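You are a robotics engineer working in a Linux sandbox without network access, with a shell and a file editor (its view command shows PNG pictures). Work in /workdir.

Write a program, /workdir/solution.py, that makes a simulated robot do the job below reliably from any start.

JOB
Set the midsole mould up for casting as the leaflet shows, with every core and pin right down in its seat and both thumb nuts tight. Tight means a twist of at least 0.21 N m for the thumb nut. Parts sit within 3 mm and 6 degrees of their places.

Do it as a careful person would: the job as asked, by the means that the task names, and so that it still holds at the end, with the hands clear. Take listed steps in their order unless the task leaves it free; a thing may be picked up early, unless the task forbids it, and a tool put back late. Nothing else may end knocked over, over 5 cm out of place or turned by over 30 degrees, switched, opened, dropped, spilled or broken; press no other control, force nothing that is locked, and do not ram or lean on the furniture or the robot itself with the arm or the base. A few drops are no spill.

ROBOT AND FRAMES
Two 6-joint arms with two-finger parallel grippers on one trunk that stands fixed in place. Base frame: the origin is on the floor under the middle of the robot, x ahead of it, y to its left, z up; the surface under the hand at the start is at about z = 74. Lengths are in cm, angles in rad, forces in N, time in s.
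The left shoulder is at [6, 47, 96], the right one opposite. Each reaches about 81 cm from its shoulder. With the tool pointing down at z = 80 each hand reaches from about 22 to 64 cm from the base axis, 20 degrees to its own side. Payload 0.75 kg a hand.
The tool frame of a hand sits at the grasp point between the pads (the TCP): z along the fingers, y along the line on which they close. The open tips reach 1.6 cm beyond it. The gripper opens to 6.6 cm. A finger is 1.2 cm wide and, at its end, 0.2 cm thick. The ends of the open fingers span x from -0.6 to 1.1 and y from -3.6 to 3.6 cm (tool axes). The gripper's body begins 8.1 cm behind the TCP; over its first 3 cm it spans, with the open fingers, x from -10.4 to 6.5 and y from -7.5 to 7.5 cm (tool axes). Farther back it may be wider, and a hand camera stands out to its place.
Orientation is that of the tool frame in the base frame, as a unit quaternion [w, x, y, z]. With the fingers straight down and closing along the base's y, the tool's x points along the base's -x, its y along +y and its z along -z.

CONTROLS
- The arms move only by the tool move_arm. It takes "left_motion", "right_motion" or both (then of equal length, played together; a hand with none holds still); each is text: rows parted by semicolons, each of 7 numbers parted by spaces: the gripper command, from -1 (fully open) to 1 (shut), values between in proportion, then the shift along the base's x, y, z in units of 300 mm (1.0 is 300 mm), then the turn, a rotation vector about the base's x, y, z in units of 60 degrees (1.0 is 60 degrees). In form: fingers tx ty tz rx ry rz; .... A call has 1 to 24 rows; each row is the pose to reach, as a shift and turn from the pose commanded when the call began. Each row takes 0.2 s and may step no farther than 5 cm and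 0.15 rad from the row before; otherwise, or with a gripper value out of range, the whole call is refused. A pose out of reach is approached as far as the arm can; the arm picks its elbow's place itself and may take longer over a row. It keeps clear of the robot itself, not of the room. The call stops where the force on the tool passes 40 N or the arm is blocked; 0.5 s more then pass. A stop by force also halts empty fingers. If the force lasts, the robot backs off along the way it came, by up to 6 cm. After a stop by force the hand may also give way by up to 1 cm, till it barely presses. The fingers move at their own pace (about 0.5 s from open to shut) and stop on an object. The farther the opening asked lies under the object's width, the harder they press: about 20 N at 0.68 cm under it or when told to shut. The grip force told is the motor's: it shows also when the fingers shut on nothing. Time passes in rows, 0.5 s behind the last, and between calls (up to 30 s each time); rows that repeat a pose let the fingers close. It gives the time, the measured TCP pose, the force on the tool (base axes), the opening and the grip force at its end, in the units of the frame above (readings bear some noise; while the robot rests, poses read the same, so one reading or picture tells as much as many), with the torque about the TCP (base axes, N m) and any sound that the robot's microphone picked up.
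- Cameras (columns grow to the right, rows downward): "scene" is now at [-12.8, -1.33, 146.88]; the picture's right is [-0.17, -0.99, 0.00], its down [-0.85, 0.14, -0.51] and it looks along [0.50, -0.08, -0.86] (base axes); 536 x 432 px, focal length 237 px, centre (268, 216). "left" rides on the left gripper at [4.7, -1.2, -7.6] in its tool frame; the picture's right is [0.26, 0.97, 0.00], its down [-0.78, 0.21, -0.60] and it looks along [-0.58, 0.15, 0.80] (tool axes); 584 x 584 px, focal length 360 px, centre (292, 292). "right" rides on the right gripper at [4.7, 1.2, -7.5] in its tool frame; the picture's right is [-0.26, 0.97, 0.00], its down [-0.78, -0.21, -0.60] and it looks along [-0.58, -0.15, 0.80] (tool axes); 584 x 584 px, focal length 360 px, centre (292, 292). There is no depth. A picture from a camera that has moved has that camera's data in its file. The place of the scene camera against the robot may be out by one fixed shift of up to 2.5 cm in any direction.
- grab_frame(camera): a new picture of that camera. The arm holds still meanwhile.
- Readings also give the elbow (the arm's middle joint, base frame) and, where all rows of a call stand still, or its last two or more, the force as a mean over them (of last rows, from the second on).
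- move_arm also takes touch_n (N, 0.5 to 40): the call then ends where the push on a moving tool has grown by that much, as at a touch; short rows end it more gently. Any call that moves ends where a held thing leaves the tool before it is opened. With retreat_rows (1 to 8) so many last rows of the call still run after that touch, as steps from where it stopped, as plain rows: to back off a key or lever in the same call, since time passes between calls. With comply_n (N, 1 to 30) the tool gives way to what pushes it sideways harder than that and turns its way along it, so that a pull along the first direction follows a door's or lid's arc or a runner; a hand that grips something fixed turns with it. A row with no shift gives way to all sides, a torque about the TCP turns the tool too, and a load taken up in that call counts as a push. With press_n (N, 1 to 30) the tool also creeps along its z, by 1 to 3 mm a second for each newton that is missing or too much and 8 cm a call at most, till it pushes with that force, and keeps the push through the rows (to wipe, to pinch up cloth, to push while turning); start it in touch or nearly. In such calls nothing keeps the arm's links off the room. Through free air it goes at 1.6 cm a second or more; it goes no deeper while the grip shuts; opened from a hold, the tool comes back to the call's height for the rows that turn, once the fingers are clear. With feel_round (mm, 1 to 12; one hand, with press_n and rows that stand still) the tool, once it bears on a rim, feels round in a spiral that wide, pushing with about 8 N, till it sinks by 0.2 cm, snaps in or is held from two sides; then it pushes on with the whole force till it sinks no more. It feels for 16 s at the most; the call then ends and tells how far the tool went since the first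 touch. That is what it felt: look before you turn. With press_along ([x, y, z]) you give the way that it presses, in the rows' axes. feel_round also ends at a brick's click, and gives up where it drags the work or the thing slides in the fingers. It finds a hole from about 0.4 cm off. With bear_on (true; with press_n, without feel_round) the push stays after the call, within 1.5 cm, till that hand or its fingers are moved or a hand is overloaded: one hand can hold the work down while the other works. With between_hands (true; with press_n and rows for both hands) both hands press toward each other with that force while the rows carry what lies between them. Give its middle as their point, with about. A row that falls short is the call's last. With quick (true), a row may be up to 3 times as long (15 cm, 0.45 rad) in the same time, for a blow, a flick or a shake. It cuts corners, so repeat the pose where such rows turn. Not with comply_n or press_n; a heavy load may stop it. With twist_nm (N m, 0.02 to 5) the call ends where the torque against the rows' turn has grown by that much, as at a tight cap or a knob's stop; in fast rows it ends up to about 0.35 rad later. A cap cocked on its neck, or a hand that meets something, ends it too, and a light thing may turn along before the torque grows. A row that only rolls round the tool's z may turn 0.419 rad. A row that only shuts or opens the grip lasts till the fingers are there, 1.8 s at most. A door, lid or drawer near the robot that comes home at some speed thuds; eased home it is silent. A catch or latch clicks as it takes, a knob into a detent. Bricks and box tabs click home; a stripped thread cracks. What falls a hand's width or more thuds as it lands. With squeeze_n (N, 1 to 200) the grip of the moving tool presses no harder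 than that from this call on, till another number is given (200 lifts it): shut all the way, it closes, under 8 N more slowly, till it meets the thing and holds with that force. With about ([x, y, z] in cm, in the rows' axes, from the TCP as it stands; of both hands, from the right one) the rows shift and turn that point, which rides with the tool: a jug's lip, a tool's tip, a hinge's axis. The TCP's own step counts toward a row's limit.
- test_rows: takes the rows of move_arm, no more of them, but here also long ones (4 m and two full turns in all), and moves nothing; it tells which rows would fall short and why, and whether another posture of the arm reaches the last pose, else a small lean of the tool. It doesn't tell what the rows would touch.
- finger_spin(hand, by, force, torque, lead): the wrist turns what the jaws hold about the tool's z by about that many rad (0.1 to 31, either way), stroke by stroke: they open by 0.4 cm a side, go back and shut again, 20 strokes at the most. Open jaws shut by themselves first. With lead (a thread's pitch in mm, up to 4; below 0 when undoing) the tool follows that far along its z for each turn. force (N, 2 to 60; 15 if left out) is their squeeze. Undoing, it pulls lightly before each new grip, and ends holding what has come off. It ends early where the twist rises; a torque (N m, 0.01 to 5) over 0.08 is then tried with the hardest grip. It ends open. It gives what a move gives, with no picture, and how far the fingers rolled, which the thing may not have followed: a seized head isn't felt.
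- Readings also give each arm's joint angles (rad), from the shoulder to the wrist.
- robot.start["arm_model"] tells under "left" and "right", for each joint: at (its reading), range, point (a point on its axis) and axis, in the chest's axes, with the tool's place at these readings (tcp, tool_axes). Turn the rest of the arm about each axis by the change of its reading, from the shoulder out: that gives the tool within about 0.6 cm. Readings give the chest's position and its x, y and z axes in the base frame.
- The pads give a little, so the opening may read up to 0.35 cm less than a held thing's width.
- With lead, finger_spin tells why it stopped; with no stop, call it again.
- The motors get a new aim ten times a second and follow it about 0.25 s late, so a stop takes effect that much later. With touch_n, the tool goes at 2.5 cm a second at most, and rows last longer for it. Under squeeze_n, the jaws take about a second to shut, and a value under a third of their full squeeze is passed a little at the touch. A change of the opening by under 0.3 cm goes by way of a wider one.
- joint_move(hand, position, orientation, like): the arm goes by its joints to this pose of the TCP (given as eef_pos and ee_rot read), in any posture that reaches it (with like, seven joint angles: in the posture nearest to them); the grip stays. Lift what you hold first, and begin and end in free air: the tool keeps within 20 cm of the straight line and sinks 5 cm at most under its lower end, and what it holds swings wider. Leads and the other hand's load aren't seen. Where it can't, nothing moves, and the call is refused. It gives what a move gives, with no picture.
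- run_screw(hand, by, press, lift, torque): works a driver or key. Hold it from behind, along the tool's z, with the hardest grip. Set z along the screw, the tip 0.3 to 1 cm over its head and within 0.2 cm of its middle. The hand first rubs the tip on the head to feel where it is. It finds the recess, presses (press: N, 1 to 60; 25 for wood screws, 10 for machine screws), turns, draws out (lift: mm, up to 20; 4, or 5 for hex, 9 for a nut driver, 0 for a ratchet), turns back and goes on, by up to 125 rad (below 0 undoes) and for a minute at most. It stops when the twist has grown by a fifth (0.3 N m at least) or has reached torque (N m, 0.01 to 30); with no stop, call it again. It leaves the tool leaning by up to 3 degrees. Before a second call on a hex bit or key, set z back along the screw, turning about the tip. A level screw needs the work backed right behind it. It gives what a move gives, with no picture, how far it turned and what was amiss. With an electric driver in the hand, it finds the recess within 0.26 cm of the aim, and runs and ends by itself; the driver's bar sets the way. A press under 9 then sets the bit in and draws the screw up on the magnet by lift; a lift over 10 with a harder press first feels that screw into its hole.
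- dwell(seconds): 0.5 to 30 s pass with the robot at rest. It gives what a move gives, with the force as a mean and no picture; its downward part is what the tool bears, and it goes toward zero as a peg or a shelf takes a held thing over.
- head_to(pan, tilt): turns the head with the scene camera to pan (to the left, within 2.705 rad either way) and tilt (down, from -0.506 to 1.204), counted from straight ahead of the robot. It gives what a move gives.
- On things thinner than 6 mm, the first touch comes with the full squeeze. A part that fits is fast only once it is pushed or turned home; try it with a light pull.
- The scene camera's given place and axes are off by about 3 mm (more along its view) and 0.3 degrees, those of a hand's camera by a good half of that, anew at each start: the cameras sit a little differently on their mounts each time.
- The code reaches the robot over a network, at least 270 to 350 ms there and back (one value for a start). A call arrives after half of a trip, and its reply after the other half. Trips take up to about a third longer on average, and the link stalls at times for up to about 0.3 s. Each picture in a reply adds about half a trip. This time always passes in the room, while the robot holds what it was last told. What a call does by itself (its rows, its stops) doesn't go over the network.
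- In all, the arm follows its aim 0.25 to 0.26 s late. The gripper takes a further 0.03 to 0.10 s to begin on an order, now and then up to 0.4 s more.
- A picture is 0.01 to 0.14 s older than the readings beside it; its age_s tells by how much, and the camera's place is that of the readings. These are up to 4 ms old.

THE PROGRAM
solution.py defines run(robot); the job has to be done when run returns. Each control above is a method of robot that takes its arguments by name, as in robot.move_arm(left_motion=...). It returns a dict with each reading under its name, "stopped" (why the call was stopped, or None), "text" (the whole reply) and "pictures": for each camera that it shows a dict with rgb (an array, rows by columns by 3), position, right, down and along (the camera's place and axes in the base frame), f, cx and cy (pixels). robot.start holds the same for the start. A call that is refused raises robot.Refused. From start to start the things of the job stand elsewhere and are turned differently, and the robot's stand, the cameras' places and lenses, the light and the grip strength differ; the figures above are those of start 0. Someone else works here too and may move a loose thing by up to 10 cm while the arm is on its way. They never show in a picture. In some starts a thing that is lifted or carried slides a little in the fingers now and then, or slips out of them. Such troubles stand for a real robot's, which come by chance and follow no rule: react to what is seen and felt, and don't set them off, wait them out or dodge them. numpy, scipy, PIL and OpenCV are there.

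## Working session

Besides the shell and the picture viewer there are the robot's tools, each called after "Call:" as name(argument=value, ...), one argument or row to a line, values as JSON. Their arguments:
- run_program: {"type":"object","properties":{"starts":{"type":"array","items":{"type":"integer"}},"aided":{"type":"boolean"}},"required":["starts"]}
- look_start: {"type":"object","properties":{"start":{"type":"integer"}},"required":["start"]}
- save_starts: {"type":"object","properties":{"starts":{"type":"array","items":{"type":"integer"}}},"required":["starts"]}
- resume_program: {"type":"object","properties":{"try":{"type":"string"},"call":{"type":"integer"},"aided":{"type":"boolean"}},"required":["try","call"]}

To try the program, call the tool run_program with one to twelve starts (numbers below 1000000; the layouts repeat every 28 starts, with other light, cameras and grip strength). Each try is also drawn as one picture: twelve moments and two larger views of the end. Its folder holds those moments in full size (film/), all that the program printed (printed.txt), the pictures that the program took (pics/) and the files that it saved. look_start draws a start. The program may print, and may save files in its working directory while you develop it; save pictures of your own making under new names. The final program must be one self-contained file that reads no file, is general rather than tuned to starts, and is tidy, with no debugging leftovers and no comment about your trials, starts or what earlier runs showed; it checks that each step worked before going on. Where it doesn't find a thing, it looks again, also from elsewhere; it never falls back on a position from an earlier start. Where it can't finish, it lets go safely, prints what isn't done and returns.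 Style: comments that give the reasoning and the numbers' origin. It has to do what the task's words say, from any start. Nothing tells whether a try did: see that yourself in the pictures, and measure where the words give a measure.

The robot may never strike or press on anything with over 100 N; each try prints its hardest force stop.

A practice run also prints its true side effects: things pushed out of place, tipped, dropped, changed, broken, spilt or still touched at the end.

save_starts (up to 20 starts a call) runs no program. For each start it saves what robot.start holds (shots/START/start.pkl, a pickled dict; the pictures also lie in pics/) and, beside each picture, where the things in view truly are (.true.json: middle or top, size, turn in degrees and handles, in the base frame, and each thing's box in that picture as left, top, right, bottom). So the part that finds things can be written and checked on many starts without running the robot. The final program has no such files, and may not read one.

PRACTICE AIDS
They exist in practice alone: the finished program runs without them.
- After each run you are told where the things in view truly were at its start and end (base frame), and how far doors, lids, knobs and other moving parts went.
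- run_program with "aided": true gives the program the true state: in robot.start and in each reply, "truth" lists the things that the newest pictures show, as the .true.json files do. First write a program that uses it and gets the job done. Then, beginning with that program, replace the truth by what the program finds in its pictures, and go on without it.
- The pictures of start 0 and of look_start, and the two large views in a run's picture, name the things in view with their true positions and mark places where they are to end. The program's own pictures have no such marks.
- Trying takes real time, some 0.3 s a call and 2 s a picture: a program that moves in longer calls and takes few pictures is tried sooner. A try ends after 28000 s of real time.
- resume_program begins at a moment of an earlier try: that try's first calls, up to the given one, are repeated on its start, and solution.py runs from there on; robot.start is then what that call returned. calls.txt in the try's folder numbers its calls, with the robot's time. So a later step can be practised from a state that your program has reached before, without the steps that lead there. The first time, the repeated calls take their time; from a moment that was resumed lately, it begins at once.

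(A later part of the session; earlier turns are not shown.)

```bash
cd /workdir; cat src/30_vision.py src/20_shapes.py
```

```text
# ---------------------------------------------------------------- fitting shapes to pictures

class Fit:
    """A shape's pose as found in a picture, with its covariance (a twist in its own frame), how many edge points
    were matched, and how many were in sight. The score tells rival fits apart."""

    def __init__(self, T, cov, count=0.0, in_sight=0.0, score=0.0, info=None):
        self.T, self.cov, self.count, self.in_sight, self.score, self.info = T, cov, count, in_sight, score, info
        self.share = count / max(in_sight, 1.0)


class View:
    """One picture, with the pose of its camera (x to the right, y down, z ahead)."""

    CELL = 3                # px; coarseness of the map of what stands in the way
    NARROW = ((4, 1.0), (2.5, 0.9), (2.5, 0.9))          # rounds of (search reach, blur), px
    WIDE = ((14, 2.5), (8, 1.8), (5, 1.2)) + NARROW[1:]

    def __init__(self, picture):
        self.rgb = picture["rgb"].astype(np.float32)
        self.f = picture["f"]
        self.centre = np.array([picture["cx"], picture["cy"]]) - 0.5
        self.size = np.array(self.rgb.shape[1::-1])
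        axes = np.array([picture["right"], picture["down"], picture["along"]]).T
        self.camera = pose(picture["position"], Rotation.from_matrix(axes).as_matrix())
        self.blurs, self.hues = {}, None
        u, v = np.meshgrid(*(np.arange(1, n + 1, self.CELL) for n in self.size))
        self.cells = self.rays(np.dstack([u, v]))
        self.hand = np.full(u.shape, 1e3, np.float32)
        self.depth = self.hand

    def rays(self, pixels):
        flat = (pixels - self.centre) / self.f
        return np.concatenate([flat, np.ones(flat.shape[:-1] + (1,))], -1)

    def pixels(self, points):
        """Where points given in the camera's frame show."""
        return points[..., :2] / np.maximum(points[..., 2:], 0.5) * self.f + self.centre

    def project(self, points):
        return self.pixels(apply(inv(self.camera), points))

    def on_level(self, pixels, height):
        rays = self.rays(np.asarray(pixels, float)) @ self.camera[:3, :3].T
        return self.camera[:3, 3] + rays * (height - self.camera[2, 3]) / np.minimum(rays[..., 2:], -1e-3)

    def inside(self, pixels, border=4):
        return ((pixels > border) & (pixels < self.size - 1 - border)).all(-1)

    def depth_of(self, solids):
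        """The depth at which the solids begin, cell by cell and widened by one cell."""
        depth = np.full(self.hand.shape, 1e3, np.float32)
        for solid in solids:
            solid = solid.at(inv(self.camera))
            window = np.s_[:, :]
            if solid.points[:, 2].max() < 0.5:
                continue
            if solid.points[:, 2].min() > 0.5:
                cells = self.pixels(solid.points) / self.CELL
                low, high = np.maximum(cells.min(0), 0).astype(int), np.maximum(cells.max(0) + 2, 0).astype(int)
                window = np.s_[low[1]:high[1], low[0]:high[0]]
            if depth[window].size:
                depth[window] = np.minimum(depth[window], solid.hit(np.zeros(3), self.cells[window]))
        return cv2.erode(depth, np.ones((3, 3)))

    def blocked_by(self, solids):
        """Names what may stand in front of the shapes looked for next, besides the hand."""
        self.depth = np.minimum(self.hand, self.depth_of(solids))

    def in_sight(self, pixels, depth):
        cell = np.clip(pixels / self.CELL, 0, np.array(self.depth.shape[::-1]) - 1).astype(int)
        return self.depth[cell[..., 1], cell[..., 0]] > depth - 0.1

    def blurred(self, sigma):
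        if sigma not in self.blurs:
            self.blurs[sigma] = cv2.GaussianBlur(self.rgb, (0, 0), sigma)
        return self.blurs[sigma]

    def colours(self, pixels, sigma):
        return cv2.remap(self.blurred(sigma), pixels.astype(np.float32), None, cv2.INTER_LINEAR,
                         borderMode=cv2.BORDER_REPLICATE)

    def lay(self, M, table):
        """Pixels, unit normals (toward the stronger side) and depths of the edges of a shape at M in the camera."""
        points = apply(M, table[:, :3])
        pixels = self.pixels(points)
        along, toward = (self.pixels(points + 0.01 * table[:, k:k + 3] @ M[:3, :3].T) - pixels for k in (3, 6))
        normals = unit(np.c_[-along[:, 1], along[:, 0]])
        return pixels, normals * np.sign((toward * normals).sum(1))[:, None], points[:, 2]

    def seek(self, table, pixels, normals, depth, reach, sigma):
        """Searches across each edge for a step of its colour. Gives the step's distance and its contrast."""
        pitch = max(0.5, sigma / 2)
        count = int(reach / pitch) + 2
        offsets = np.arange(-count, count + 1) * pitch
        track = pixels[:, None] + offsets[:, None] * normals[:, None]
        beside = 1.5 * max(sigma, 1) * np.c_[-normals[:, 1], normals[:, 0]][:, None]
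        rgb = sum(self.colours(track + k * beside, sigma) for k in (-1, 0, 1)) / 3
        level = np.einsum("nkc,nc->nk", rgb, table[:, 9:12])
        rise = (level[:, 2:] - level[:, :-2]) * (sigma + 0.6) / (2 * pitch)
        rise = np.where(table[:, 13:] > 0, np.abs(rise), rise)
        # A step counts against the brightness around it, so that dim pictures do as well as bright ones.
        contrast = rise / (rgb[:, 1:-1].mean(-1) + 25)
        peak = np.zeros(rise.shape, bool)
        peak[:, 1:-1] = (rise[:, 1:-1] >= rise[:, :-2]) & (rise[:, 1:-1] > rise[:, 2:])
        contrast = np.maximum(contrast, 0) * (peak & self.in_sight(track[:, 1:-1], depth[:, None]))
        offsets = offsets[1:-1]
        liking = contrast / (contrast + 0.06) * np.exp(-0.5 * (offsets / (0.8 * reach)) ** 2)
        rows, best = np.arange(len(table)), np.clip(liking.argmax(1), 1, len(offsets) - 2)
        before, top, after = (rise[rows, best + k] for k in (-1, 0, 1))
        fraction = np.clip(0.5 * (before - after) / np.minimum(before - 2 * top + after, -1e-6), -0.5, 0.5)
        # Mere shading rises just as much some pixels to either side.
        shading = np.minimum(*(rise[rows, np.clip(best + k, 0, len(offsets) - 1)] for k in (-5, 5)))
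        sharp = np.clip(1 - shading / np.maximum(top, 1e-6), 0, 1)
        return offsets[best] + pitch * fraction, contrast[rows, best] * sharp

    def sightings(self, shape, T, reach, sigma):
        """The edge points of a shape at T that are in sight: their table, and in the picture their normals, where
        they were found and with what contrast."""
        M = inv(self.camera) @ T
        table = shape(inv(M)[:3, 3])
        pixels, normals, depth = self.lay(M, table)
        seen = (depth > 2) & self.inside(pixels) & self.in_sight(pixels, depth)
        if seen.sum() < 10:
            return []
        offset, contrast = self.seek(table[seen], pixels[seen], normals[seen], depth[seen], reach, sigma)
        return [(self, table[seen], normals[seen], pixels[seen] + offset[:, None] * normals[seen], contrast)]

    def misses(self, T, table, normals, found):
        """How far edge points were found from where they would show at T, and how a twist of T changes that."""
        M = inv(self.camera) @ T
        points = apply(M, table[:, :3])
        slope = np.c_[normals, -(normals * points[:, :2]).sum(1) / points[:, 2]] * self.f / points[:, 2:] @ M[:3, :3]
        return np.c_[((found - self.pixels(points)) * normals).sum(1), slope, np.cross(table[:, :3], slope)]

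    def fit(self, shape, expected, cov, start=None, rounds=WIDE, others=()):
        """Moves a shape until its edges lie on those of this picture and of any others. shape(eye) gives its edges
        as seen from a place in its own frame; expected and cov say what is known of its pose beforehand."""
        T, prior = expected if start is None else start, np.linalg.inv(cov)
        for reach, sigma in rounds:
            seen = [sighting for view in (self, *others) for sighting in view.sightings(shape, T, reach, sigma)]
            if not seen:
                return Fit(T, cov)
            weights = np.concatenate([table[:, 12] for _, table, *_ in seen])
            contrast = np.concatenate([contrast for *_, contrast in seen])
            # Grain alone makes contrasts of about 0.008.
            strength, scale = np.clip((contrast - 0.008) / 0.05, 0, 1) * weights, max(0.7, reach / 4)
            for _ in range(5):
                rows = np.vstack([view.misses(T, *points) for view, *points, _ in seen])
                miss, jacobian = rows[:, 0], rows[:, 1:]
                # Neighbouring points err alike, so each counts as if it were twice as noisy as the scale.
                weight = strength / (1 + (miss / scale) ** 2) ** 2 / (2 * scale) ** 2
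                info = jacobian.T @ (jacobian * weight[:, None])
                pull = jacobian.T @ (weight * miss) - prior @ untwist(inv(expected) @ T)
                T = T @ twist(np.linalg.solve(info + prior, pull))
        matched = np.abs(miss) < 1.3
        return Fit(T, np.linalg.inv(info + prior), strength @ matched, weights.sum(),
                   (matched * contrast / (contrast + 0.1) - 0.2) @ weights, info)

    def match(self, table, poses, sigma):
        """How well the edges lie on steps of their colour, for each of many poses."""
        M = inv(self.camera) @ poses
        points = np.einsum("kij,nj->kni", M[:, :3, :3], table[:, :3]) + M[:, None, :3, 3]
        pixels = self.pixels(points)
        along, toward = (self.pixels(points + 0.01 * np.einsum("kij,nj->kni", M[:, :3, :3], table[:, k:k + 3]))
                         - pixels for k in (3, 6))
        normals = unit(np.dstack([-along[..., 1], along[..., 0]]))
        normals *= np.sign((toward * normals).sum(-1))[..., None] * sigma
        strong, weak = self.colours(pixels + normals, sigma), self.colours(pixels - normals, sigma)
        rise = ((strong - weak) * table[:, 9:12]).sum(-1) / ((strong + weak).mean(-1) / 2 + 25)
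        rise = np.where(table[:, 13] > 0, np.abs(rise), rise)
        seen = self.inside(pixels) & self.in_sight(pixels, points[..., 2])
        return (rise / (np.abs(rise) + 0.15) * seen) @ table[:, 12] / table[:, 12].sum()

    def best_of(self, shape, poses, sigma, count, unlike, others=()):
        """The few poses that match best and differ from each other by at least so many cm."""
        poses, score = np.array(poses), 0.0
        for view in (self, *others):
            table = shape(apply(inv(poses[len(poses) // 2]), view.camera[:3, 3]))
            table = table[::max(1, len(table) // 160)]
            score += np.concatenate([view.match(table, poses[k:k + 1000], sigma) for k in range(0, len(poses), 1000)])
        corners = np.einsum("kij,nj->kni", poses[:, :3, :3], table[::8, :3]) + poses[:, None, :3, 3]
        chosen = []
        for _ in range(count):
            best = score.argmax()
            chosen.append(poses[best])
            score = np.where(np.linalg.norm(corners - corners[best], axis=-1).max(1) < unlike, -1, score)
        return chosen

    def best_fit(self, shape, expected, cov, starts, rounds=WIDE):
        return max((self.fit(shape, expected, cov, start, rounds) for start in starts), key=lambda fit: fit.score)

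    def find(self, shape, expected, cov, swing):
        """As fit, for a shape that may show up to swing (rad) away from where it is expected."""
        steps = np.arange(-swing, swing + 1e-6, 0.014)
        turns = [(a, b, c) for a in steps for b in steps for c in np.arange(-0.08, 0.09, 0.04)]
        poses = np.tile(np.eye(4), (len(turns), 1, 1))
        poses[:, :3, :3] = Rotation.from_rotvec(turns).as_matrix()
        poses = self.camera @ poses @ inv(self.camera) @ expected
        return self.best_fit(shape, expected, cov, [expected] + self.best_of(shape, poses, 3.5, 6, 1.0))

    def in_fingers(self, kind, tool, gripped):
        """Fits the part in the fingers, and tells whether it has slid between the pads. Where it was gripped is
        known better than one picture can tell, so that is given up only for a clearly better fit."""
        pivot = pose(TIP - 0.4 * UP)
        expected, A = tool @ gripped, adjoint(inv(gripped) @ pivot)
        fit = self.fit(kind.edges, expected, A @ spread(0.08, 0.05, 0.08, 0.01, 0.015, 0.02) @ A.T, rounds=self.WIDE[1:])
        steps = np.arange(-0.96, 1.0, 0.12)
        shifts = np.array([pose((x, 0, z)) for x in steps for z in steps])
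        leans = np.array([pivot @ twist((0, 0, 0, 0, lean, 0)) @ inv(pivot) for lean in np.arange(-0.48, 0.5, 0.12)])
        poses = (tool @ shifts[:, None] @ leans @ gripped).reshape(-1, 4, 4)
        blur, rounds = (3.0, self.WIDE) if kind is PLATE else (1.0, self.WIDE[2:])
        slid = self.best_fit(kind.edges, expected, A @ spread(0.4, 0.06, 0.4, 0.015, 0.15, 0.03) @ A.T,
                             [expected] + self.best_of(kind.edges, poses, blur, 8, 0.15), rounds)
        return (slid, True) if slid.score > fit.score + 0.06 * fit.in_sight + 1 else (fit, False)

    def oval_yaw(self, kind, T):
        """The turn of an upright oval core; None if too little of it shows. Its length and width differ by only a
        millimetre, and its walls mirror the bench, so this goes by the rim of its top face alone. The rim is found
        in linear light, where blur doesn't shift it, and not where the chamfer shows under 3 px wide."""
        light = cv2.GaussianBlur((self.rgb / 255) ** 2.2, (0, 0), 0.6)
        table = ring(0, 0, kind.height, *kind.rim[:, :2].max(0), 120)
        offsets, rows = np.arange(-3.5, 3.51, 0.25), np.arange(len(table))
        for reach in (2.0, 1.5, 1.2):
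            M, rim = inv(self.camera) @ T, table[:, :3]
            pixels, normals, depth = self.lay(M, table)

            def shown(shift):
                return ((self.pixels(apply(M, rim + shift)) - pixels) * normals).sum(1)

            track, beside = pixels[:, None] + offsets[:, None] * normals[:, None], normals[:, None, ::-1] * (-1, 1)
            profile = sum(cv2.remap(light, np.float32(track + k * beside), None, cv2.INTER_CUBIC) for k in (-1, 0, 1)) / 3
            step = profile[:, 20:25].mean(1) - profile[:, 4:9].mean(1)
            rise = ((profile[:, 2:] - profile[:, :-2]) * unit(step)[:, None]).sum(-1)
            best = np.clip((rise * (np.abs(offsets[1:-1]) <= reach)).argmax(1), 1, len(offsets) - 4)
            before, top, after = (rise[rows, best + k] for k in (-1, 0, 1))
            miss = offsets[best + 1] + 0.25 * np.clip(0.5 * (before - after) / np.minimum(before - 2 * top + after, -1e-9),
                                                      -0.5, 0.5)
            contrast = np.linalg.norm(step, axis=1) / (profile.mean((1, 2)) + 0.006)
            chamfer, seen = shown(0.11 * table[:, 6:9] - 0.23 * UP), self.inside(pixels) & self.in_sight(pixels, depth)
            if seen.mean() < 0.85:
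                return None
            strength = (seen * (top >= np.maximum(before, after)) * contrast ** 2 / (contrast ** 2 + 1.5) *
                        np.where((chamfer < 0) | (chamfer > 3), 1.0, 0.03))
            # The unknowns: shifts in x and y, the turn, the size, and a slight stretch along the line of sight.
            flat, ahead = rim * (1, 1, 0), unit(inv(M)[:3, 3] * (1, 1, 0))
            motions = [*np.eye(3)[:2], np.cross(UP, flat), flat, np.outer(flat @ ahead, ahead)]
            jacobian, x = np.column_stack([100 * shown(0.01 * motion) for motion in motions]), np.zeros(5)
            for _ in range(6):
                weight = 4 * strength / (1 + ((miss - jacobian @ x) / 0.35) ** 2)
                info = jacobian.T @ (jacobian * weight[:, None]) + np.linalg.inv(spread(0.3, 0.3, 1.0, 0.02, 0.002))
                x = np.linalg.solve(info, jacobian.T @ (weight * miss))
            T = T @ upright((x[0], x[1], 0), x[2])
            table[:, :2] *= 1 + x[3]
        return yaw_of(T)

    # ---- colours

    def hue(self, name):
        """The pixels whose hue is nearest to the one named. Those that are nearly black have none."""
        if self.hues is None:
            light = np.log(self.blurred(0.9) + 6)
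            ratios = light[..., None, ::2] - light[..., None, 1:2]
            self.hues = np.square(ratios - np.float32(list(HUES.values()))).sum(-1).argmin(-1)
            self.hues[light.max(-1) < np.log(32)] = -1
        return self.hues == list(HUES).index(name)

    def patches(self, mask, least=4):
        """The middle and the area (px) of each connected piece of a mask."""
        _, _, stats, middles = cv2.connectedComponentsWithStats(mask.astype(np.uint8))
        return [(middle, area) for middle, area in zip(middles[1:], stats[1:, cv2.CC_STAT_AREA]) if area >= least]

    def cover(self, solids):
        """The pixels that the solids take up."""
        mask = np.zeros(self.rgb.shape[:2], np.uint8)
        for solid in solids:
            points = apply(inv(self.camera), solid.points)
            if points[:, 2].min() > 0.5:
                cv2.fillConvexPoly(mask, cv2.convexHull((8 * self.pixels(points)).astype(np.int32)), 1, shift=3)
        return mask > 0

    # ---- the whole bench, from above

    GRID = np.dstack(np.meshgrid(np.arange(10, 95, 0.4), np.arange(-75, 75, 0.4)))

    def from_above(self, image, height):
        pixels = self.project(np.dstack([self.GRID, np.full(self.GRID.shape[:2], height)]))
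        return cv2.remap(image, pixels.astype(np.float32), None, cv2.INTER_LINEAR, borderMode=cv2.BORDER_REPLICATE)

    def search(self, shape, level, height, count=12):
        """Likely poses of a shape whose frame lies at this height, from its edges at the given level in that frame.
        They are laid over the view from above in all places and at all turns."""
        table = shape(np.array([0, 0, 1e3]))
        table = table[np.abs(table[:, 2] - level) < 0.01]
        light = np.log(self.from_above(self.blurred(0.8) @ np.float32(GREY), height + level) + 20)
        slopes = np.dstack(np.gradient(cv2.GaussianBlur(light, (0, 0), 1.0))[::-1])
        slopes /= np.linalg.norm(slopes, axis=-1, keepdims=True) + 0.04
        yaws, scores = np.arange(0, 2 * np.pi, np.pi / 45), []
        for yaw in yaws:
            turned, kernel = edges_at(upright((0, 0, 0), yaw), table), np.zeros((121, 121, 2), np.float32)
            x, y = (turned[:, :2] / 0.4 + 60.5).astype(int).T
            np.add.at(kernel, (y, x), unit(turned[:, 6:8]))
            scores.append(sum(cv2.filter2D(slopes[..., k], -1, kernel[..., k]) for k in (0, 1)))
        scores, poses = np.array(scores), []
        best, turn = scores.max(0), scores.argmax(0)
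        for _ in range(count):
            cell = np.unravel_index(best.argmax(), best.shape)
            poses.append(upright((*self.GRID[cell], height), yaws[turn[cell]]))
            best[np.linalg.norm(self.GRID - self.GRID[cell], axis=-1) < 3] = -np.inf
        return poses


# ---------------------------------------------------------------- the things of the job
# Sizes were measured on the things themselves, in pictures from several sides.

BENCH = 74.0                # height of the bench top

# The mould's frame lies in the middle of its top face, with x toward the toe. So does the plate's, once it is on.
MOULD_HEIGHT = 3.8
FLOOR = -0.8                # of the cavity
PLATE_THICKNESS = 0.8
GUIDE_HOLES = [(-7.8, 3.9), (8.2, -3.9), (-7.8, -3.9)]
PIN_HOLES = [(-5.0, 1.79), (0.6, 2.16), (4.7, 2.53), (-5.0, -1.94), (0.6, -2.41), (4.7, -2.33)]
STUDS = [(-11.6, 0.0), (11.6, 0.0)]
HEEL_SEAT, BALL_SEAT, ARCH_SEAT, SPRUE_HOLE = (-5.2, 0.0), (2.9, 0.0), (-1.4, -0.2), (6.6, 0.3)
CAVITY = CubicSpline(np.arange(22), [
    (-7.99, -0.01), (-7.51, 1.47), (-6.44, 2.3), (-5.21, 2.3), (-3.01, 2.05), (-1.01, 2.1), (0.46, 2.5), (2.3, 2.95),
    (4.49, 2.95), (6.31, 2.7), (7.68, 1.95), (7.98, 0.3), (7.56, -1.23), (6.54, -2.4), (4.99, -2.9), (3.0, -3.13),
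    (1.0, -3.04), (-1.5, -2.73), (-4.0, -2.56), (-5.81, -2.47), (-7.35, -1.72), (-7.99, -0.01)], bc_type="periodic")
CAVITY_OUTLINE = CAVITY(np.arange(0, 21, 0.25)).astype(np.float32)

MOULD_BLOCK = box((-13.5, 13.5), (-5.5, 5.5), (-3.0, 0.0))
MOULD_BASE = box((-15.5, 15.5), (-6.5, 6.5), (-MOULD_HEIGHT, -3.0))
# The block again, as a floor and four walls, for what it hides.
MOULD_PIECES = ([box((-13.5, 13.5), (-5.5, 5.5), (-3.0, FLOOR))] +
                [box(x, (-5.5, 5.5), (FLOOR, 0.0)) for x in ((-13.5, -7.9), (7.9, 13.5))] +
                [Solid([(x, y, z) for x, inner in ((-8, heel), (8, toe)) for y in (inner, outer) for z in (FLOOR, 0.0)])
                 for heel, toe, outer in ((2.0, 3.0, 5.5), (-2.3, -3.3, -5.5))])
STUD_SOLIDS = [lathe([(0.42, 0.0), (0.42, 2.0)], sides=10).at(pose((x, y, 0))) for x, y in STUDS]
PLATE_SLAB = box((-13.2, 13.2), (-5.2, 5.2), (0.0, PLATE_THICKNESS))
PLATE_HANDLE = box((-2.5, -1.1), (-2.4, 2.4), (PLATE_THICKNESS, 3.2))


def cavity_rim():
    """The rim on the side of -y; the other side looks much like the floor behind it."""
    marks = np.arange(10.5, 22.0, 0.25)
    along = unit(CAVITY(marks, 1))
    zero = np.zeros(len(marks))
    return edges(np.c_[CAVITY(marks), zero], np.c_[along, zero], np.c_[-along[:, 1], along[:, 0], zero], weight=0.3)


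MOULD_TOP = np.vstack([frame((-13.5, 13.5), (-5.5, 5.5), 0, 0.45, -1), cavity_rim()] +
                      [ring(x, y, 0, 0.62, count=24) for x, y in GUIDE_HOLES])
MOULD_FLOOR = np.vstack([ring(x, y, FLOOR, 0.285, count=12) for x, y in PIN_HOLES] +
                        [ring(*HEEL_SEAT, FLOOR, 1.34, 1.14, 28), ring(*BALL_SEAT, FLOOR, 1.545, 1.44, 28),
                         frame((-2.75, -0.05), (-0.95, 0.55), FLOOR, 0.35)])
MOULD_FOOT = frame((-13.5, 13.5), (-5.5, 5.5), -3.0, 0.9, -1, weight=0.4)
PLATE_TOP = edges_at(pose(UP * PLATE_THICKNESS), np.vstack(
    [frame((-13.2, 13.2), (-5.2, 5.2), 0, 0.45, -1), ring(*SPRUE_HOLE, 0, 0.53),
     ring(*HEEL_SEAT, 0, 1.44, 1.24, 28), ring(*BALL_SEAT, 0, 1.635, 1.535, 28)] +
    [ring(x, y, 0, 0.635, count=24) for x, y in GUIDE_HOLES] + [ring(x, y, 0, 0.31, count=12) for x, y in PIN_HOLES] +
    [ring(x, y, 0, 0.47) for x, y in STUDS]))
HANDLE_FOOT = frame((-2.4, -1.2), (-2.4, 2.4), PLATE_THICKNESS, 0.5, weight=0.5)
HANDLE_TOP = frame((-2.4, -1.2), (-2.4, 2.4), 3.2, 0.5, weight=0.5)

# The leaflet is an A3 board that leans back on a prop. Its frame lies in the middle of its lower edge, with y behind.
LEAFLET_WEDGE = Solid([(x, y, z) for x in (-21, 21) for y, z in ((0, 0), (13.5, 27.5), (19.3, 0))])
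LEAFLET_EDGES = np.vstack([line((-21, 0, 0), (21, 0, 0), UP, 40),
                           line((-21, 13.5, 27.5), (21, 13.5, 27.5), -UP, 20, weight=0.5)] +
                          [line((x, 0, 0), (x, 13.5, 27.5), (-x, 0, 0), 20) for x in (-21, 21)])


def mould_edges(eye):
    floor = MOULD_FLOOR[:, :3]
    passing = floor + (eye - floor) * (FLOOR / (FLOOR - eye[2]))
    clear = [cv2.pointPolygonTest(CAVITY_OUTLINE, (float(x), float(y)), True) > 0.12 for x, y, _ in passing]
    return unhidden(np.vstack([MOULD_TOP, MOULD_FLOOR[clear], facing(MOULD_FOOT, eye, -2.0)]), eye, STUD_SOLIDS)


# ---------------------------------------------------------------- the gripper, in its tool frame

def finger_edges(width):
    """The edges of the two black fingers that show against the bench from the hand's camera."""
    tables = []
    for side in (-1, 1):
        def corner(x, out, z):
            return x, side * (width / 2 + out), z
        tables += [line(corner(-0.157, 0.02, 1.6), corner(-1.8, 0.473, -3.0), (0, -side, 0), 30),
                   line(corner(0.809, 0.315, 1.6), corner(1.449, 1.604, -1.5), (0, side, 0), 20),
                   line(corner(-0.06, 0.02, 1.6), corner(0.71, 0.02, 1.6), (0, 0, 1), 8)]
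    return np.vstack(tables)


# Sections of a finger: z, least x, most x, and how far its inner and outer face lie beyond the opening.
FINGER = np.array([(1.6, -0.16, 0.81, 0.0, 0.32), (0.0, -0.75, 1.2, 0.1, 1.0), (-3.0, -1.8, 1.9, 0.3, 2.1),
                   (-5.7, -2.9, 3.2, 0.6, 2.4), (-8.1, -2.2, 2.2, 0.6, 2.4)])
TIP = np.array([0.33, 0.0, 1.6])            # midway between the fingers' ends


def finger_corners(sections, width, side):
    return [(x, side * (width / 2 + out), z) for z, low, high, inner, outer in sections
            for x in (low, (low + high) / 2, high) for out in (inner, outer)]


def finger_solids(width):
    return [Solid(finger_corners(piece, width, side)) for side in (-1, 1) for piece in (FINGER[:3], FINGER[2:])]


def finger_dots(width):
    sections = np.vstack([np.linspace(a, b, 5)[:-1] for a, b in zip(FINGER, FINGER[1:])])
    return np.array(finger_corners(sections, width, -1) + finger_corners(sections, width, 1))


def body_solids(camera_side):
    """The rail, the camera, the motor's housing and the wrist."""
    return [box((-2.5, 2.5), (-7.5, 7.5), (-10.2, -8.0)),
            box((2.5, 6.7), (1.2 * camera_side - 2.6, 1.2 * camera_side + 2.6), (-10.5, -7.0)),
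            box((-10.5, -2.5), (-3.2, 3.2), (-14.0, -9.6)),
            box((-3.5, 3.5), (-3.8, 3.8), (-23.0, -10.0))]
```

```bash
cd /workdir; sed -n 262,319p src/50_bench.py; sed -n 1,52p src/25_parts.py; cat src/10_solids.py
```

```text
            return [(GUIDE, T) for turn in turns for T in views[0].best_of(GUIDE.edges, places @ turn, 3.0, 3, 0.5, views[1:])]
        # Its middle is where the lines of sight to its patches meet.
        weight, pull = 0.01 * np.eye(3), 0.01 * lump.middle
        for view, mask in zip(views, masks):
            eye = view.camera[:3, 3]
            rays = [unit(view.camera[:3, :3] @ view.rays(pixel)) for pixel, _ in view.patches(mask, 150)]
            offs = [np.linalg.norm(np.cross(ray, lump.middle - eye)) for ray in rays]
            if min(offs, default=np.inf) < 2.5:
                across = np.eye(3) - np.outer(*[rays[np.argmin(offs)]] * 2)
                weight, pull = weight + across, pull + across @ eye
        centre = np.linalg.solve(weight, pull)
        return [(kind, pose(centre - turn @ kind.body.middle, turn)) for kind in COLOURED
                if kind.hue == lump.kind.hue and np.trace(weight) > 1 for turn in kind.restings + kind.leanings]

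    def make_out(self, views, lump):
        """Puts in the place of something vague the part that fits several pictures best, at any lean, if one does."""
        self.parts.remove(lump)
        alike = [hull for part in self.parts if part.kind.hue == lump.kind.hue and not part.vague for hull in part.hulls]
        masks = [view.hue(lump.kind.hue) & ~view.cover(alike if lump.kind is not GUIDE else []) for view in views]
        surfaces, best, most = self.surfaces(block=MOULD_PIECES), None, 0.55
        for view in views:
            view.blocked_by(self.screens(lump))
        for kind, T in self.guesses(views, masks, lump):
            cov = resting(T, apply(T, kind.body.middle), 0.4, 0.4, 0.3, 0.3)
            T = views[0].fit(kind.edges, T, cov, rounds=View.WIDE[:3] + View.WIDE[2:3], others=views[1:]).T
            # Each picture's own pose is a little off.
            fits = [view.fit(kind.edges, T, spread(0.06, 0.06, 0.06, 0.01, 0.01, 0.01), rounds=View.NARROW) for view in views]
            likeness = np.average([fit.share if kind is GUIDE else self.likeness(view, kind, fit, mask)
                                   for view, fit, mask in zip(views, fits, masks)], weights=[fit.in_sight + 1 for fit in fits])
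            # Only what stands upright can reach into something, by a hole.
            points = apply(T, kind.points)
            sunk = -min([points[:, 2].min() - BENCH] + [solid.gap(points).min() for solid in surfaces if abs(T[2, 2]) < 0.9])
            likeness -= 0.3 * max(sunk - 0.15, 0)
            if likeness > most and sum(fit.count for fit in fits) > 30:
                best, most = Part(kind, T), likeness
        if best is None and lump.kind is not GUIDE:
            lump.looks = 3
            self.parts.append(lump)
        elif best is not None:
            if best.kind.stem is None and best.T[2, 2] < 0:
                best.T = best.T @ pose(UP * best.kind.height, rotm((np.pi, 0, 0)))
            points = apply(best.T, best.kind.points)
            lowest = points[points[:, 2].argmin()]
            gap = lowest[2] - self.level_under(lowest)
            # Where it nearly touches what lies under it, it is taken to touch.
            best.T, best.yaw_doubt, best.missed = raised(best.T, -gap * (abs(gap) < 0.3)), 0.05, lump.missed
            self.parts.append(best)

    def measure(self, view, part, doubt, reach=1.2):
        """Fits a loose part anew, up to reach from where it was. Tells whether it was there."""
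        kind, T = part.kind, part.T
        view.blocked_by(self.screens(part))
        starts = [T] + view.best_of(kind.edges, scattered(T, reach, reach / 8), 2.0, 3, 0.4)
        fit = view.best_fit(kind.edges, T, doubt + resting(T, part.middle, reach / 2, 0.04, 0.005, part.yaw_doubt), starts)
        if fit.share < 0.5:
            return False
        part.T, part.vague = fit.T, False
        return True


# ---------------------------------------------------------------- the loose parts and their rack

class Kind:
    """A sort of part. Its frame lies in the middle of its foot, with x along its length.

    body is the piece that the fingers take, at one of the heights in holds, and stem a piece below it. rim is the
    border of the top face and marks are other edges on that face. period is the turn after which the part looks the
    same (0 if round). rests names the ways in which it can lie on a level surface. play is how far from the middle
    of its seat it still finds its way in."""

    def __init__(self, name, hue, body, holds=(), rim=None, stem=None, marks=None, period=0.0, rests=("upright",),
                 play=0.08):
        self.name, self.hue, self.body, self.rim, self.stem, self.period = name, hue, body, rim, stem, period
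        self.holds, self.colour, self.play = holds, MIXES[hue], play
        self.marks = np.zeros((0, 14)) if marks is None else marks
        self.length, self.width = np.ptp(body.points[:, :2], axis=0)
        self.neck, self.height = body.points[:, 2].min(), body.points[:, 2].max()
        self.solids = [body] if stem is None else [body, stem]
        self.points = np.vstack([solid.points for solid in self.solids])
        self.hulls = [solid.blunted() for solid in self.solids]
        self.dots = np.vstack([hull.dots(1.2) for hull in self.hulls])
        ways = {"upright": np.eye(4), "lying": pose(UP * self.width / 2, rotm((np.pi / 2, 0, 0))),
                "upside down": pose(UP * self.height, rotm((np.pi, 0, 0)))}
        self.rests, self.rolls = [ways[way] for way in rests], "lying" in rests
        # The turns that it is tried in when it is first seen: at rest, and leaning in steps of 30 degrees.
        self.restings = [rotm(UP * yaw) @ rest[:3, :3] for rest in self.rests
                         for yaw in np.arange(0, 6.28 if abs(rest[2, 2]) < 0.5 else period or 0.1, np.pi / 8)]
        self.leanings = [rotm(UP * yaw) @ rotm((lean, 0, 0)) @ rotm(UP * spin) for lean in np.arange(7) * np.pi / 6
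                         for yaw in np.linspace(0, 2 * np.pi, int(1 + 10 * np.sin(lean)), endpoint=False)
                         for spin in np.arange(0, period or 0.1, np.pi / 3)]
        self.turns = np.array([upright((0, 0, 0), yaw) for yaw in np.arange(0, 6.28, period or np.pi / 16)])

    def edges(self, eye):
        steel = self.hue == "steel"
        outline, stem = self.body.outline(eye, self.colour, either=steel), np.zeros((0, 14))
        if self.stem is not None:
            stem = self.stem.outline(eye, GREY, either=True) if self.hue == "red" else self.stem.outline(eye, self.colour)
            stem = stem[np.isinf(self.body.hit(eye, stem[:, :3] - eye, 0.05))]
            outline = outline[np.isinf(self.stem.hit(eye, outline[:, :3] - eye, 0.05))]
        if eye[2] < self.height + 0.5:
            return np.vstack([outline, stem])

        def frontal(table):
            """A wall seen at a grazing angle mirrors the bench, and then the rim above it looks like the outline."""
            outward = -unit(table[:, 6:9] * [1, 1, 0])
            return np.clip(((unit(eye - table[:, :3]) * outward).sum(1) - 0.2) / 0.3, 0, 1)

        lower = (outline[:, 2] < (self.neck + self.height) / 2) & (np.abs(outline[:, 5]) < 0.7)
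        outline[lower, 12] *= frontal(outline[lower])
        rim = facing(self.rim, eye, -1.0)


# ---------------------------------------------------------------- solids and their edges

class Solid:
    """A convex body. It serves as an obstacle, as a thing that hides others and as an outline to look for."""

    def __init__(self, points, planes=None):
        self.points = np.asarray(points, float)
        if planes is None:
            planes = np.unique(ConvexHull(self.points).equations.round(4), axis=0)
        self.planes = planes
        self.middle = (self.points.min(0) + self.points.max(0)) / 2
        self.radius = np.linalg.norm(self.points - self.middle, axis=1).max()

    def at(self, T):
        normals = self.planes[:, :3] @ T[:3, :3].T
        return Solid(apply(T, self.points), np.c_[normals, self.planes[:, 3] - normals @ T[:3, 3]])

    def blunted(self):
        """The eight-sided prism round an upright body; it is quicker to test against."""
        angle = np.arange(8) * np.pi / 4
        normals = np.vstack([np.c_[np.cos(angle), np.sin(angle), np.zeros(8)], UP, -UP])
        return Solid(self.points[::max(1, len(self.points) // 32) | 1],
                     np.c_[normals, -(self.points @ normals.T).max(0)])

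    def gap(self, points):
        """Distance to the surface: below 0 inside, and somewhat too small off the corners."""
        return (points @ self.planes[:, :3].T + self.planes[:, 3]).max(-1)

    def dots(self, step):
        """Points all over the surface."""
        low, high = self.points.min(0), self.points.max(0)
        grid = np.stack(np.meshgrid(*(np.linspace(a, b, int((b - a) / step) + 2) for a, b in zip(low, high))), -1)
        return np.vstack([self.points, grid[np.abs(self.gap(grid) + step / 4) < step / 3]])

    def hit(self, eye, rays, margin=0.0):
        """At which multiple of each ray from the eye the body begins (infinite where it is missed)."""
        height = self.planes[:, :3] @ eye + self.planes[:, 3] - margin
        slope = rays @ self.planes[:, :3].T
        reach = -height / np.where(np.abs(slope) < 1e-9, 1e-9, slope)
        enter = np.where(slope < 0, reach, 0).max(-1)
        leave = np.where(slope >= 0, reach, np.inf).min(-1)
        return np.where(enter < leave, enter, np.inf)

    def hides(self, points, eye, margin=0.0):
        return self.hit(eye, points - eye, margin) < 1

    def outline(self, eye, colour, step=0.12, weight=1.0, either=False):
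        """The silhouette from the eye, as edges. The colour is stronger inside it."""
        ahead = unit(self.middle - eye)
        across = unit(np.cross(ahead, [0.31, 0.57, 0.13]))
        rays = self.points - eye
        flat = rays @ np.c_[across, np.cross(ahead, across)] / (rays @ ahead)[:, None]
        order = cv2.convexHull(flat.astype(np.float32), returnPoints=False)[:, 0]
        order = np.r_[order, order[0]]
        run = np.r_[0, np.cumsum(np.linalg.norm(np.diff(flat[order], axis=0), axis=1))]
        marks = np.arange(0, run[-1], step / np.linalg.norm(self.middle - eye))
        side = np.searchsorted(run, marks, side="right") - 1
        start, along = self.points[order[side]], np.diff(self.points[order], axis=0)[side]
        points = start + along * ((marks - run[side]) / np.diff(run)[side])[:, None]
        return edges(points, unit(along), unit(self.middle - points), colour, weight, either)


def box(x, y, z):
    return Solid([(a, b, c) for a in x for b in y for c in z])


def lathe(profile, oval=1.0, sides=48):
    """A round body from (radius, height) pairs; oval is its width as a share of its length."""
    angle = np.arange(sides) * 2 * np.pi / sides
    return Solid(np.vstack([np.c_[r * np.cos(angle), oval * r * np.sin(angle), np.full(sides, z)]
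                            for r, z in profile]))


# Mixes of red, green and blue that set each thing off. All are linear, so blur doesn't shift an edge. The bench is
# green, so grey leans on red; the green core is set off by having far less red than the bench has.
GREY = np.array([0.6, 0.1, 0.3])
RED = np.array([1.0, -0.7, -0.3])
YELLOW = np.array([0.9, 0.1, -1.0])
BLUE = np.array([-0.3, -0.7, 1.0])
GREEN = np.array([-1.5, 1.0, 0.0])
MIXES = {"steel": GREY, "red": RED, "brass": YELLOW, "blue": BLUE, "green": GREEN}

# The hues, as logarithms of red over green and of blue over green. These hardly change with the light.
HUES = {"bench": (-0.32, -0.2), "steel": (0.0, 0.0), "red": (1.6, -0.3), "brass": (0.25, -1.25), "blue": (-1.0, 0.75),
        "green": (-1.5, -0.7)}


def edges(points, along, toward, colour=GREY, weight=1.0, either=False):
    """A table of edge points: place (0:3), direction (3:6), the side on which the colour is stronger (6:9), that
    colour (9:12), weight (12), and whether either side may be the stronger one (13)."""
    count = len(points)
    columns = [np.broadcast_to(np.asarray(c, float), (count, 3)) for c in (points, along, toward, colour)]
    return np.column_stack(columns + [np.full(count, weight), np.full(count, float(either))])


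def ring(x, y, z, a, b=None, count=16, outward=1, **style):
    b = a if b is None else b
    angle = np.arange(count) * 2 * np.pi / count
    cos, sin, zero = np.cos(angle), np.sin(angle), np.zeros(count)
    return edges(np.c_[x + a * cos, y + b * sin, z + zero], unit(np.c_[-a * sin, b * cos, zero]),
                 outward * unit(np.c_[b * cos, a * sin, zero]), **style)


def line(start, end, toward, count, **style):
    start, end = np.array(start, float), np.array(end, float)
    share = (np.arange(count)[:, None] + 0.5) / count
    return edges(start + share * (end - start), unit(end - start), toward, **style)


def frame(x, y, z, step, outward=1, **style):
    """The edges of a level rectangle."""
    nx, ny = (max(2, round((side[1] - side[0]) / step)) for side in (x, y))
    return np.vstack([line((x[0], y[k], z), (x[1], y[k], z), (0, sign * outward, 0), nx, **style)
                      for k, sign in ((0, -1), (1, 1))] +
                     [line((x[k], y[0], z), (x[k], y[1], z), (sign * outward, 0, 0), ny, **style)
                      for k, sign in ((0, -1), (1, 1))])


def facing(table, eye, least):
    """The edges whose stronger side lies toward the eye (least above 0) or away from it (below 0)."""
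    toward = ((eye - table[:, :3]) * table[:, 6:9]).sum(1)
    return table[toward > least if least > 0 else toward < least]


def unhidden(table, eye, solids, margin=0.1):
    for solid in solids:
        table = table[~solid.hides(table[:, :3], eye, margin)]
    return table


def edges_at(T, table):
    moved = table.copy()
    moved[:, :3] = apply(T, table[:, :3])
    moved[:, 3:6], moved[:, 6:9] = table[:, 3:6] @ T[:3, :3].T, table[:, 6:9] @ T[:3, :3].T
    return moved
```

```bash
cd /workdir; cat dev/rec.py dev/v2.py dev/spy.py; ls runs/027*/rec.pkl; ls runs
```

```text
"""rec.py RUN: replays with the run's own program, records the state at each in_fingers / notice / height_in -> runs/RUN/rec.pkl"""
import sys,os,pickle,glob; os.chdir('/tmp')
RUN=sys.argv[1]
exec(compile(open('/workdir/runs/'+RUN+'/solution.py').read(),'sol','exec'))
R=[]
_i=Job.__init__
def _i2(s,r): _i(s,r); _S['job']=s
Job.__init__=_i2
def snap(what,view,**k):
    j=_S['job']; b=j.bench; a=j.arm
    R.append(dict(what=what,n=getattr(view,'n',_S['robot'].n),camera=view.camera.copy(),mould=b.mould,rack=b.rack,leaflet=b.leaflet,doubt=a.doubt(view,np.eye(4)) if hasattr(view,'q') else None,
        parts=[(p.kind.name,p.T,p.loose,p.vague) for p in b.parts],**k))
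_f=View.in_fingers
def _f2(s,kind,tool,gripped):
    o=_f(s,kind,tool,gripped); snap('load',s,kind=kind.name,tool=tool,gripped=gripped,first=_S.get('g0'),out=o[0].T,slid=o[1]); return o
View.in_fingers=_f2
_c=Arm.check_load
def _c2(s):
    if s.load is not None and _S.get('part') is not _S.get('move'): _S['part']=_S['move']; _S['g0']=s.gripped
    _c(s)
Arm.check_load=_c2
_t=Hands.take
def _t2(s,m): _S['move']=m; _t(s,m)
Hands.take=_t2
_n=Bench.notice
def _n2(s,v): snap('notice',v); _n(s,v)
Bench.notice=_n2
_g=Bench.triangulate
def _g2(s,v,p,d): snap('triang',v,T=p.T); return _g(s,v,p,d)
Bench.triangulate=_g2
_h=Job.height_in
def _h2(s,v,seat): snap('height',v,kind=seat.kind.name,T=s.seen@s.bench.mould@seat.offset,part=seat.part.T,depth=seat.depth); return _h(s,v,seat)
Job.height_in=_h2
try: _job(Spy(None,(RUN,None)))
except EndOfLog: print('end of log')
pickle.dump((R,_S['job'].bench.top),open('/workdir/runs/'+RUN+'/rec.pkl','wb'))
"""v2.py RUN:n ...: strong zoom on the last kept small part, plain and with the fit"""
exec(open('/workdir/dev/lib.py').read())
K={k.name:k for k in COLOURED+[GUIDE,PLATE]}; ims=[]; Ls={}
for a in sys.argv[1:]:
    r,n=a.split(':'); L=Ls.setdefault(r,None) or load(r); Ls[r]=L; e=L[int(n)]; v=view_of(e,np.eye(4))
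    if 'depth' in e: v.hand=v.depth=e['depth'].astype(np.float32)
    w,T=[(w,T) for w,T in e['fits'] if w in K and w!='cover plate'][-1]; k=K[w]; p=apply(T,k.body.middle); t=k.edges(inv(T)[:3,3]); P=apply(T,t[:,:3])
    ok=v.in_sight(v.project(P),P[:,2])
    z=zoom(v,p,2.0,300); cv2.putText(z,a[4:],(3,14),0,0.5,(0,255,255))
    ims.append(np.vstack([z,zoom(v,p,2.0,300,marks=[(P[ok],(255,0,255))])]))
sheet(ims,min(len(ims),5))
# ---- development only
import pickle as _pk, glob as _gl, copy as _cp, traceback as _tb
np.set_printoptions(precision=3, suppress=True, linewidth=200)
def _strip(o):
    o = dict(o); o['pictures'] = {k: {a: b for a, b in p.items() if a != 'rgb'} for k, p in o.get('pictures', {}).items()}
    return o
class _Refused(Exception): pass
class EndOfLog(BaseException): pass
class Spy:
    """Logs every call. With replay=(run prefix, n), the first n calls are answered from that run's log."""
    def __init__(s, robot, replay=None):
        s.robot, s.log, s.n, s.old, s.upto = robot, [], 0, [], 0
        s.Refused = robot.Refused if robot else _Refused
        if replay:
            folder = sorted(_gl.glob('/workdir/runs/' + replay[0] + '*'))[0]
            s.old = _pk.load(open(folder + '/log.pkl', 'rb')); s.upto = len(s.old) - 1 if replay[1] is None else replay[1]
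            s.folder = folder
            s.start = s.load(0); s.log.append(s.old[0])
        else:
            s.start = robot.start; s.keep('start', {}, s.start)
    def load(s, n):
        e = s.old[n]; o = _cp.deepcopy(e['out'])
        for k, p in o['pictures'].items(): p['rgb'] = cv2.imdecode(e['jpg'][k], 1)
        return o
    def keep(s, name, kw, out):
        s.log.append(dict(name=name, kw=kw, out=_strip(out), jpg={k: cv2.imencode('.webp', p['rgb'], [cv2.IMWRITE_WEBP_QUALITY, 101])[1] if 0 else cv2.imencode('.png', p['rgb'], [cv2.IMWRITE_PNG_COMPRESSION, 1])[1] for k, p in out.get('pictures', {}).items()}))
    def __getattr__(s, name):
        def call(**kw):
            if s.n < s.upto:
                s.n += 1
                assert s.old[s.n]['name'] == name, (s.n, s.old[s.n]['name'], name)
                s.log.append(s.old[s.n]); return s.load(s.n)
            if s.robot is None: raise EndOfLog()
            out = getattr(s.robot, name)(**kw); s.n += 1; s.keep(name, kw, out)
            return out
        return call
    def things(s, name):
        for e in s.log[::-1]:
            T = e['out'].get('truth'); T = T['things'] if isinstance(T, dict) else T
            got = [t for t in T or [] if t['name'] == name]
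            if got: return got
        return []
    def dump(s): _pk.dump(s.log, open('log.pkl', 'wb'))
def spied(job, replay=None):
    def run(robot):
        spy = Spy(robot, replay)
        try: job(spy)
        except Exception: _tb.print_exc(file=__import__('sys').stdout)
        finally: spy.dump()
    return run
runs/027_start11/rec.pkl
runs/027_start12/rec.pkl
runs/027_start16/rec.pkl
runs/027_start20/rec.pkl
runs/027_start21/rec.pkl
runs/027_start24/rec.pkl
runs/027_start26/rec.pkl
runs/027_start27/rec.pkl
runs/027_start3/rec.pkl
runs/027_start4/rec.pkl
runs/027_start5/rec.pkl
runs/027_start8/rec.pkl
002_start1
004_start0
005_start0
006_start0
006_start1
007_start0
007_start11
007_start4
008_start11
009_start0
009_start11
010_start0
011_start0
012_start0
013_start0
014_start0
015_start0
016_start20
017_start20
018_start20
019_start20
020_start20
021_start0
021_start20
022_start0
023_start10
023_start12
023_start38
023_start40
023_start66
023_start94
024_start0
025_start0
025_start1
025_start11
025_start2
025_start3
025_start5
026_start1
026_start10
026_start13
026_start14
026_start15
026_start19
026_start2
026_start25
026_start4
026_start6
026_start7
026_start9
027_start11
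027_start12
027_start16
027_start20
027_start21
027_start24
027_start26
027_start27
027_start3
027_start4
027_start5
027_start8
```

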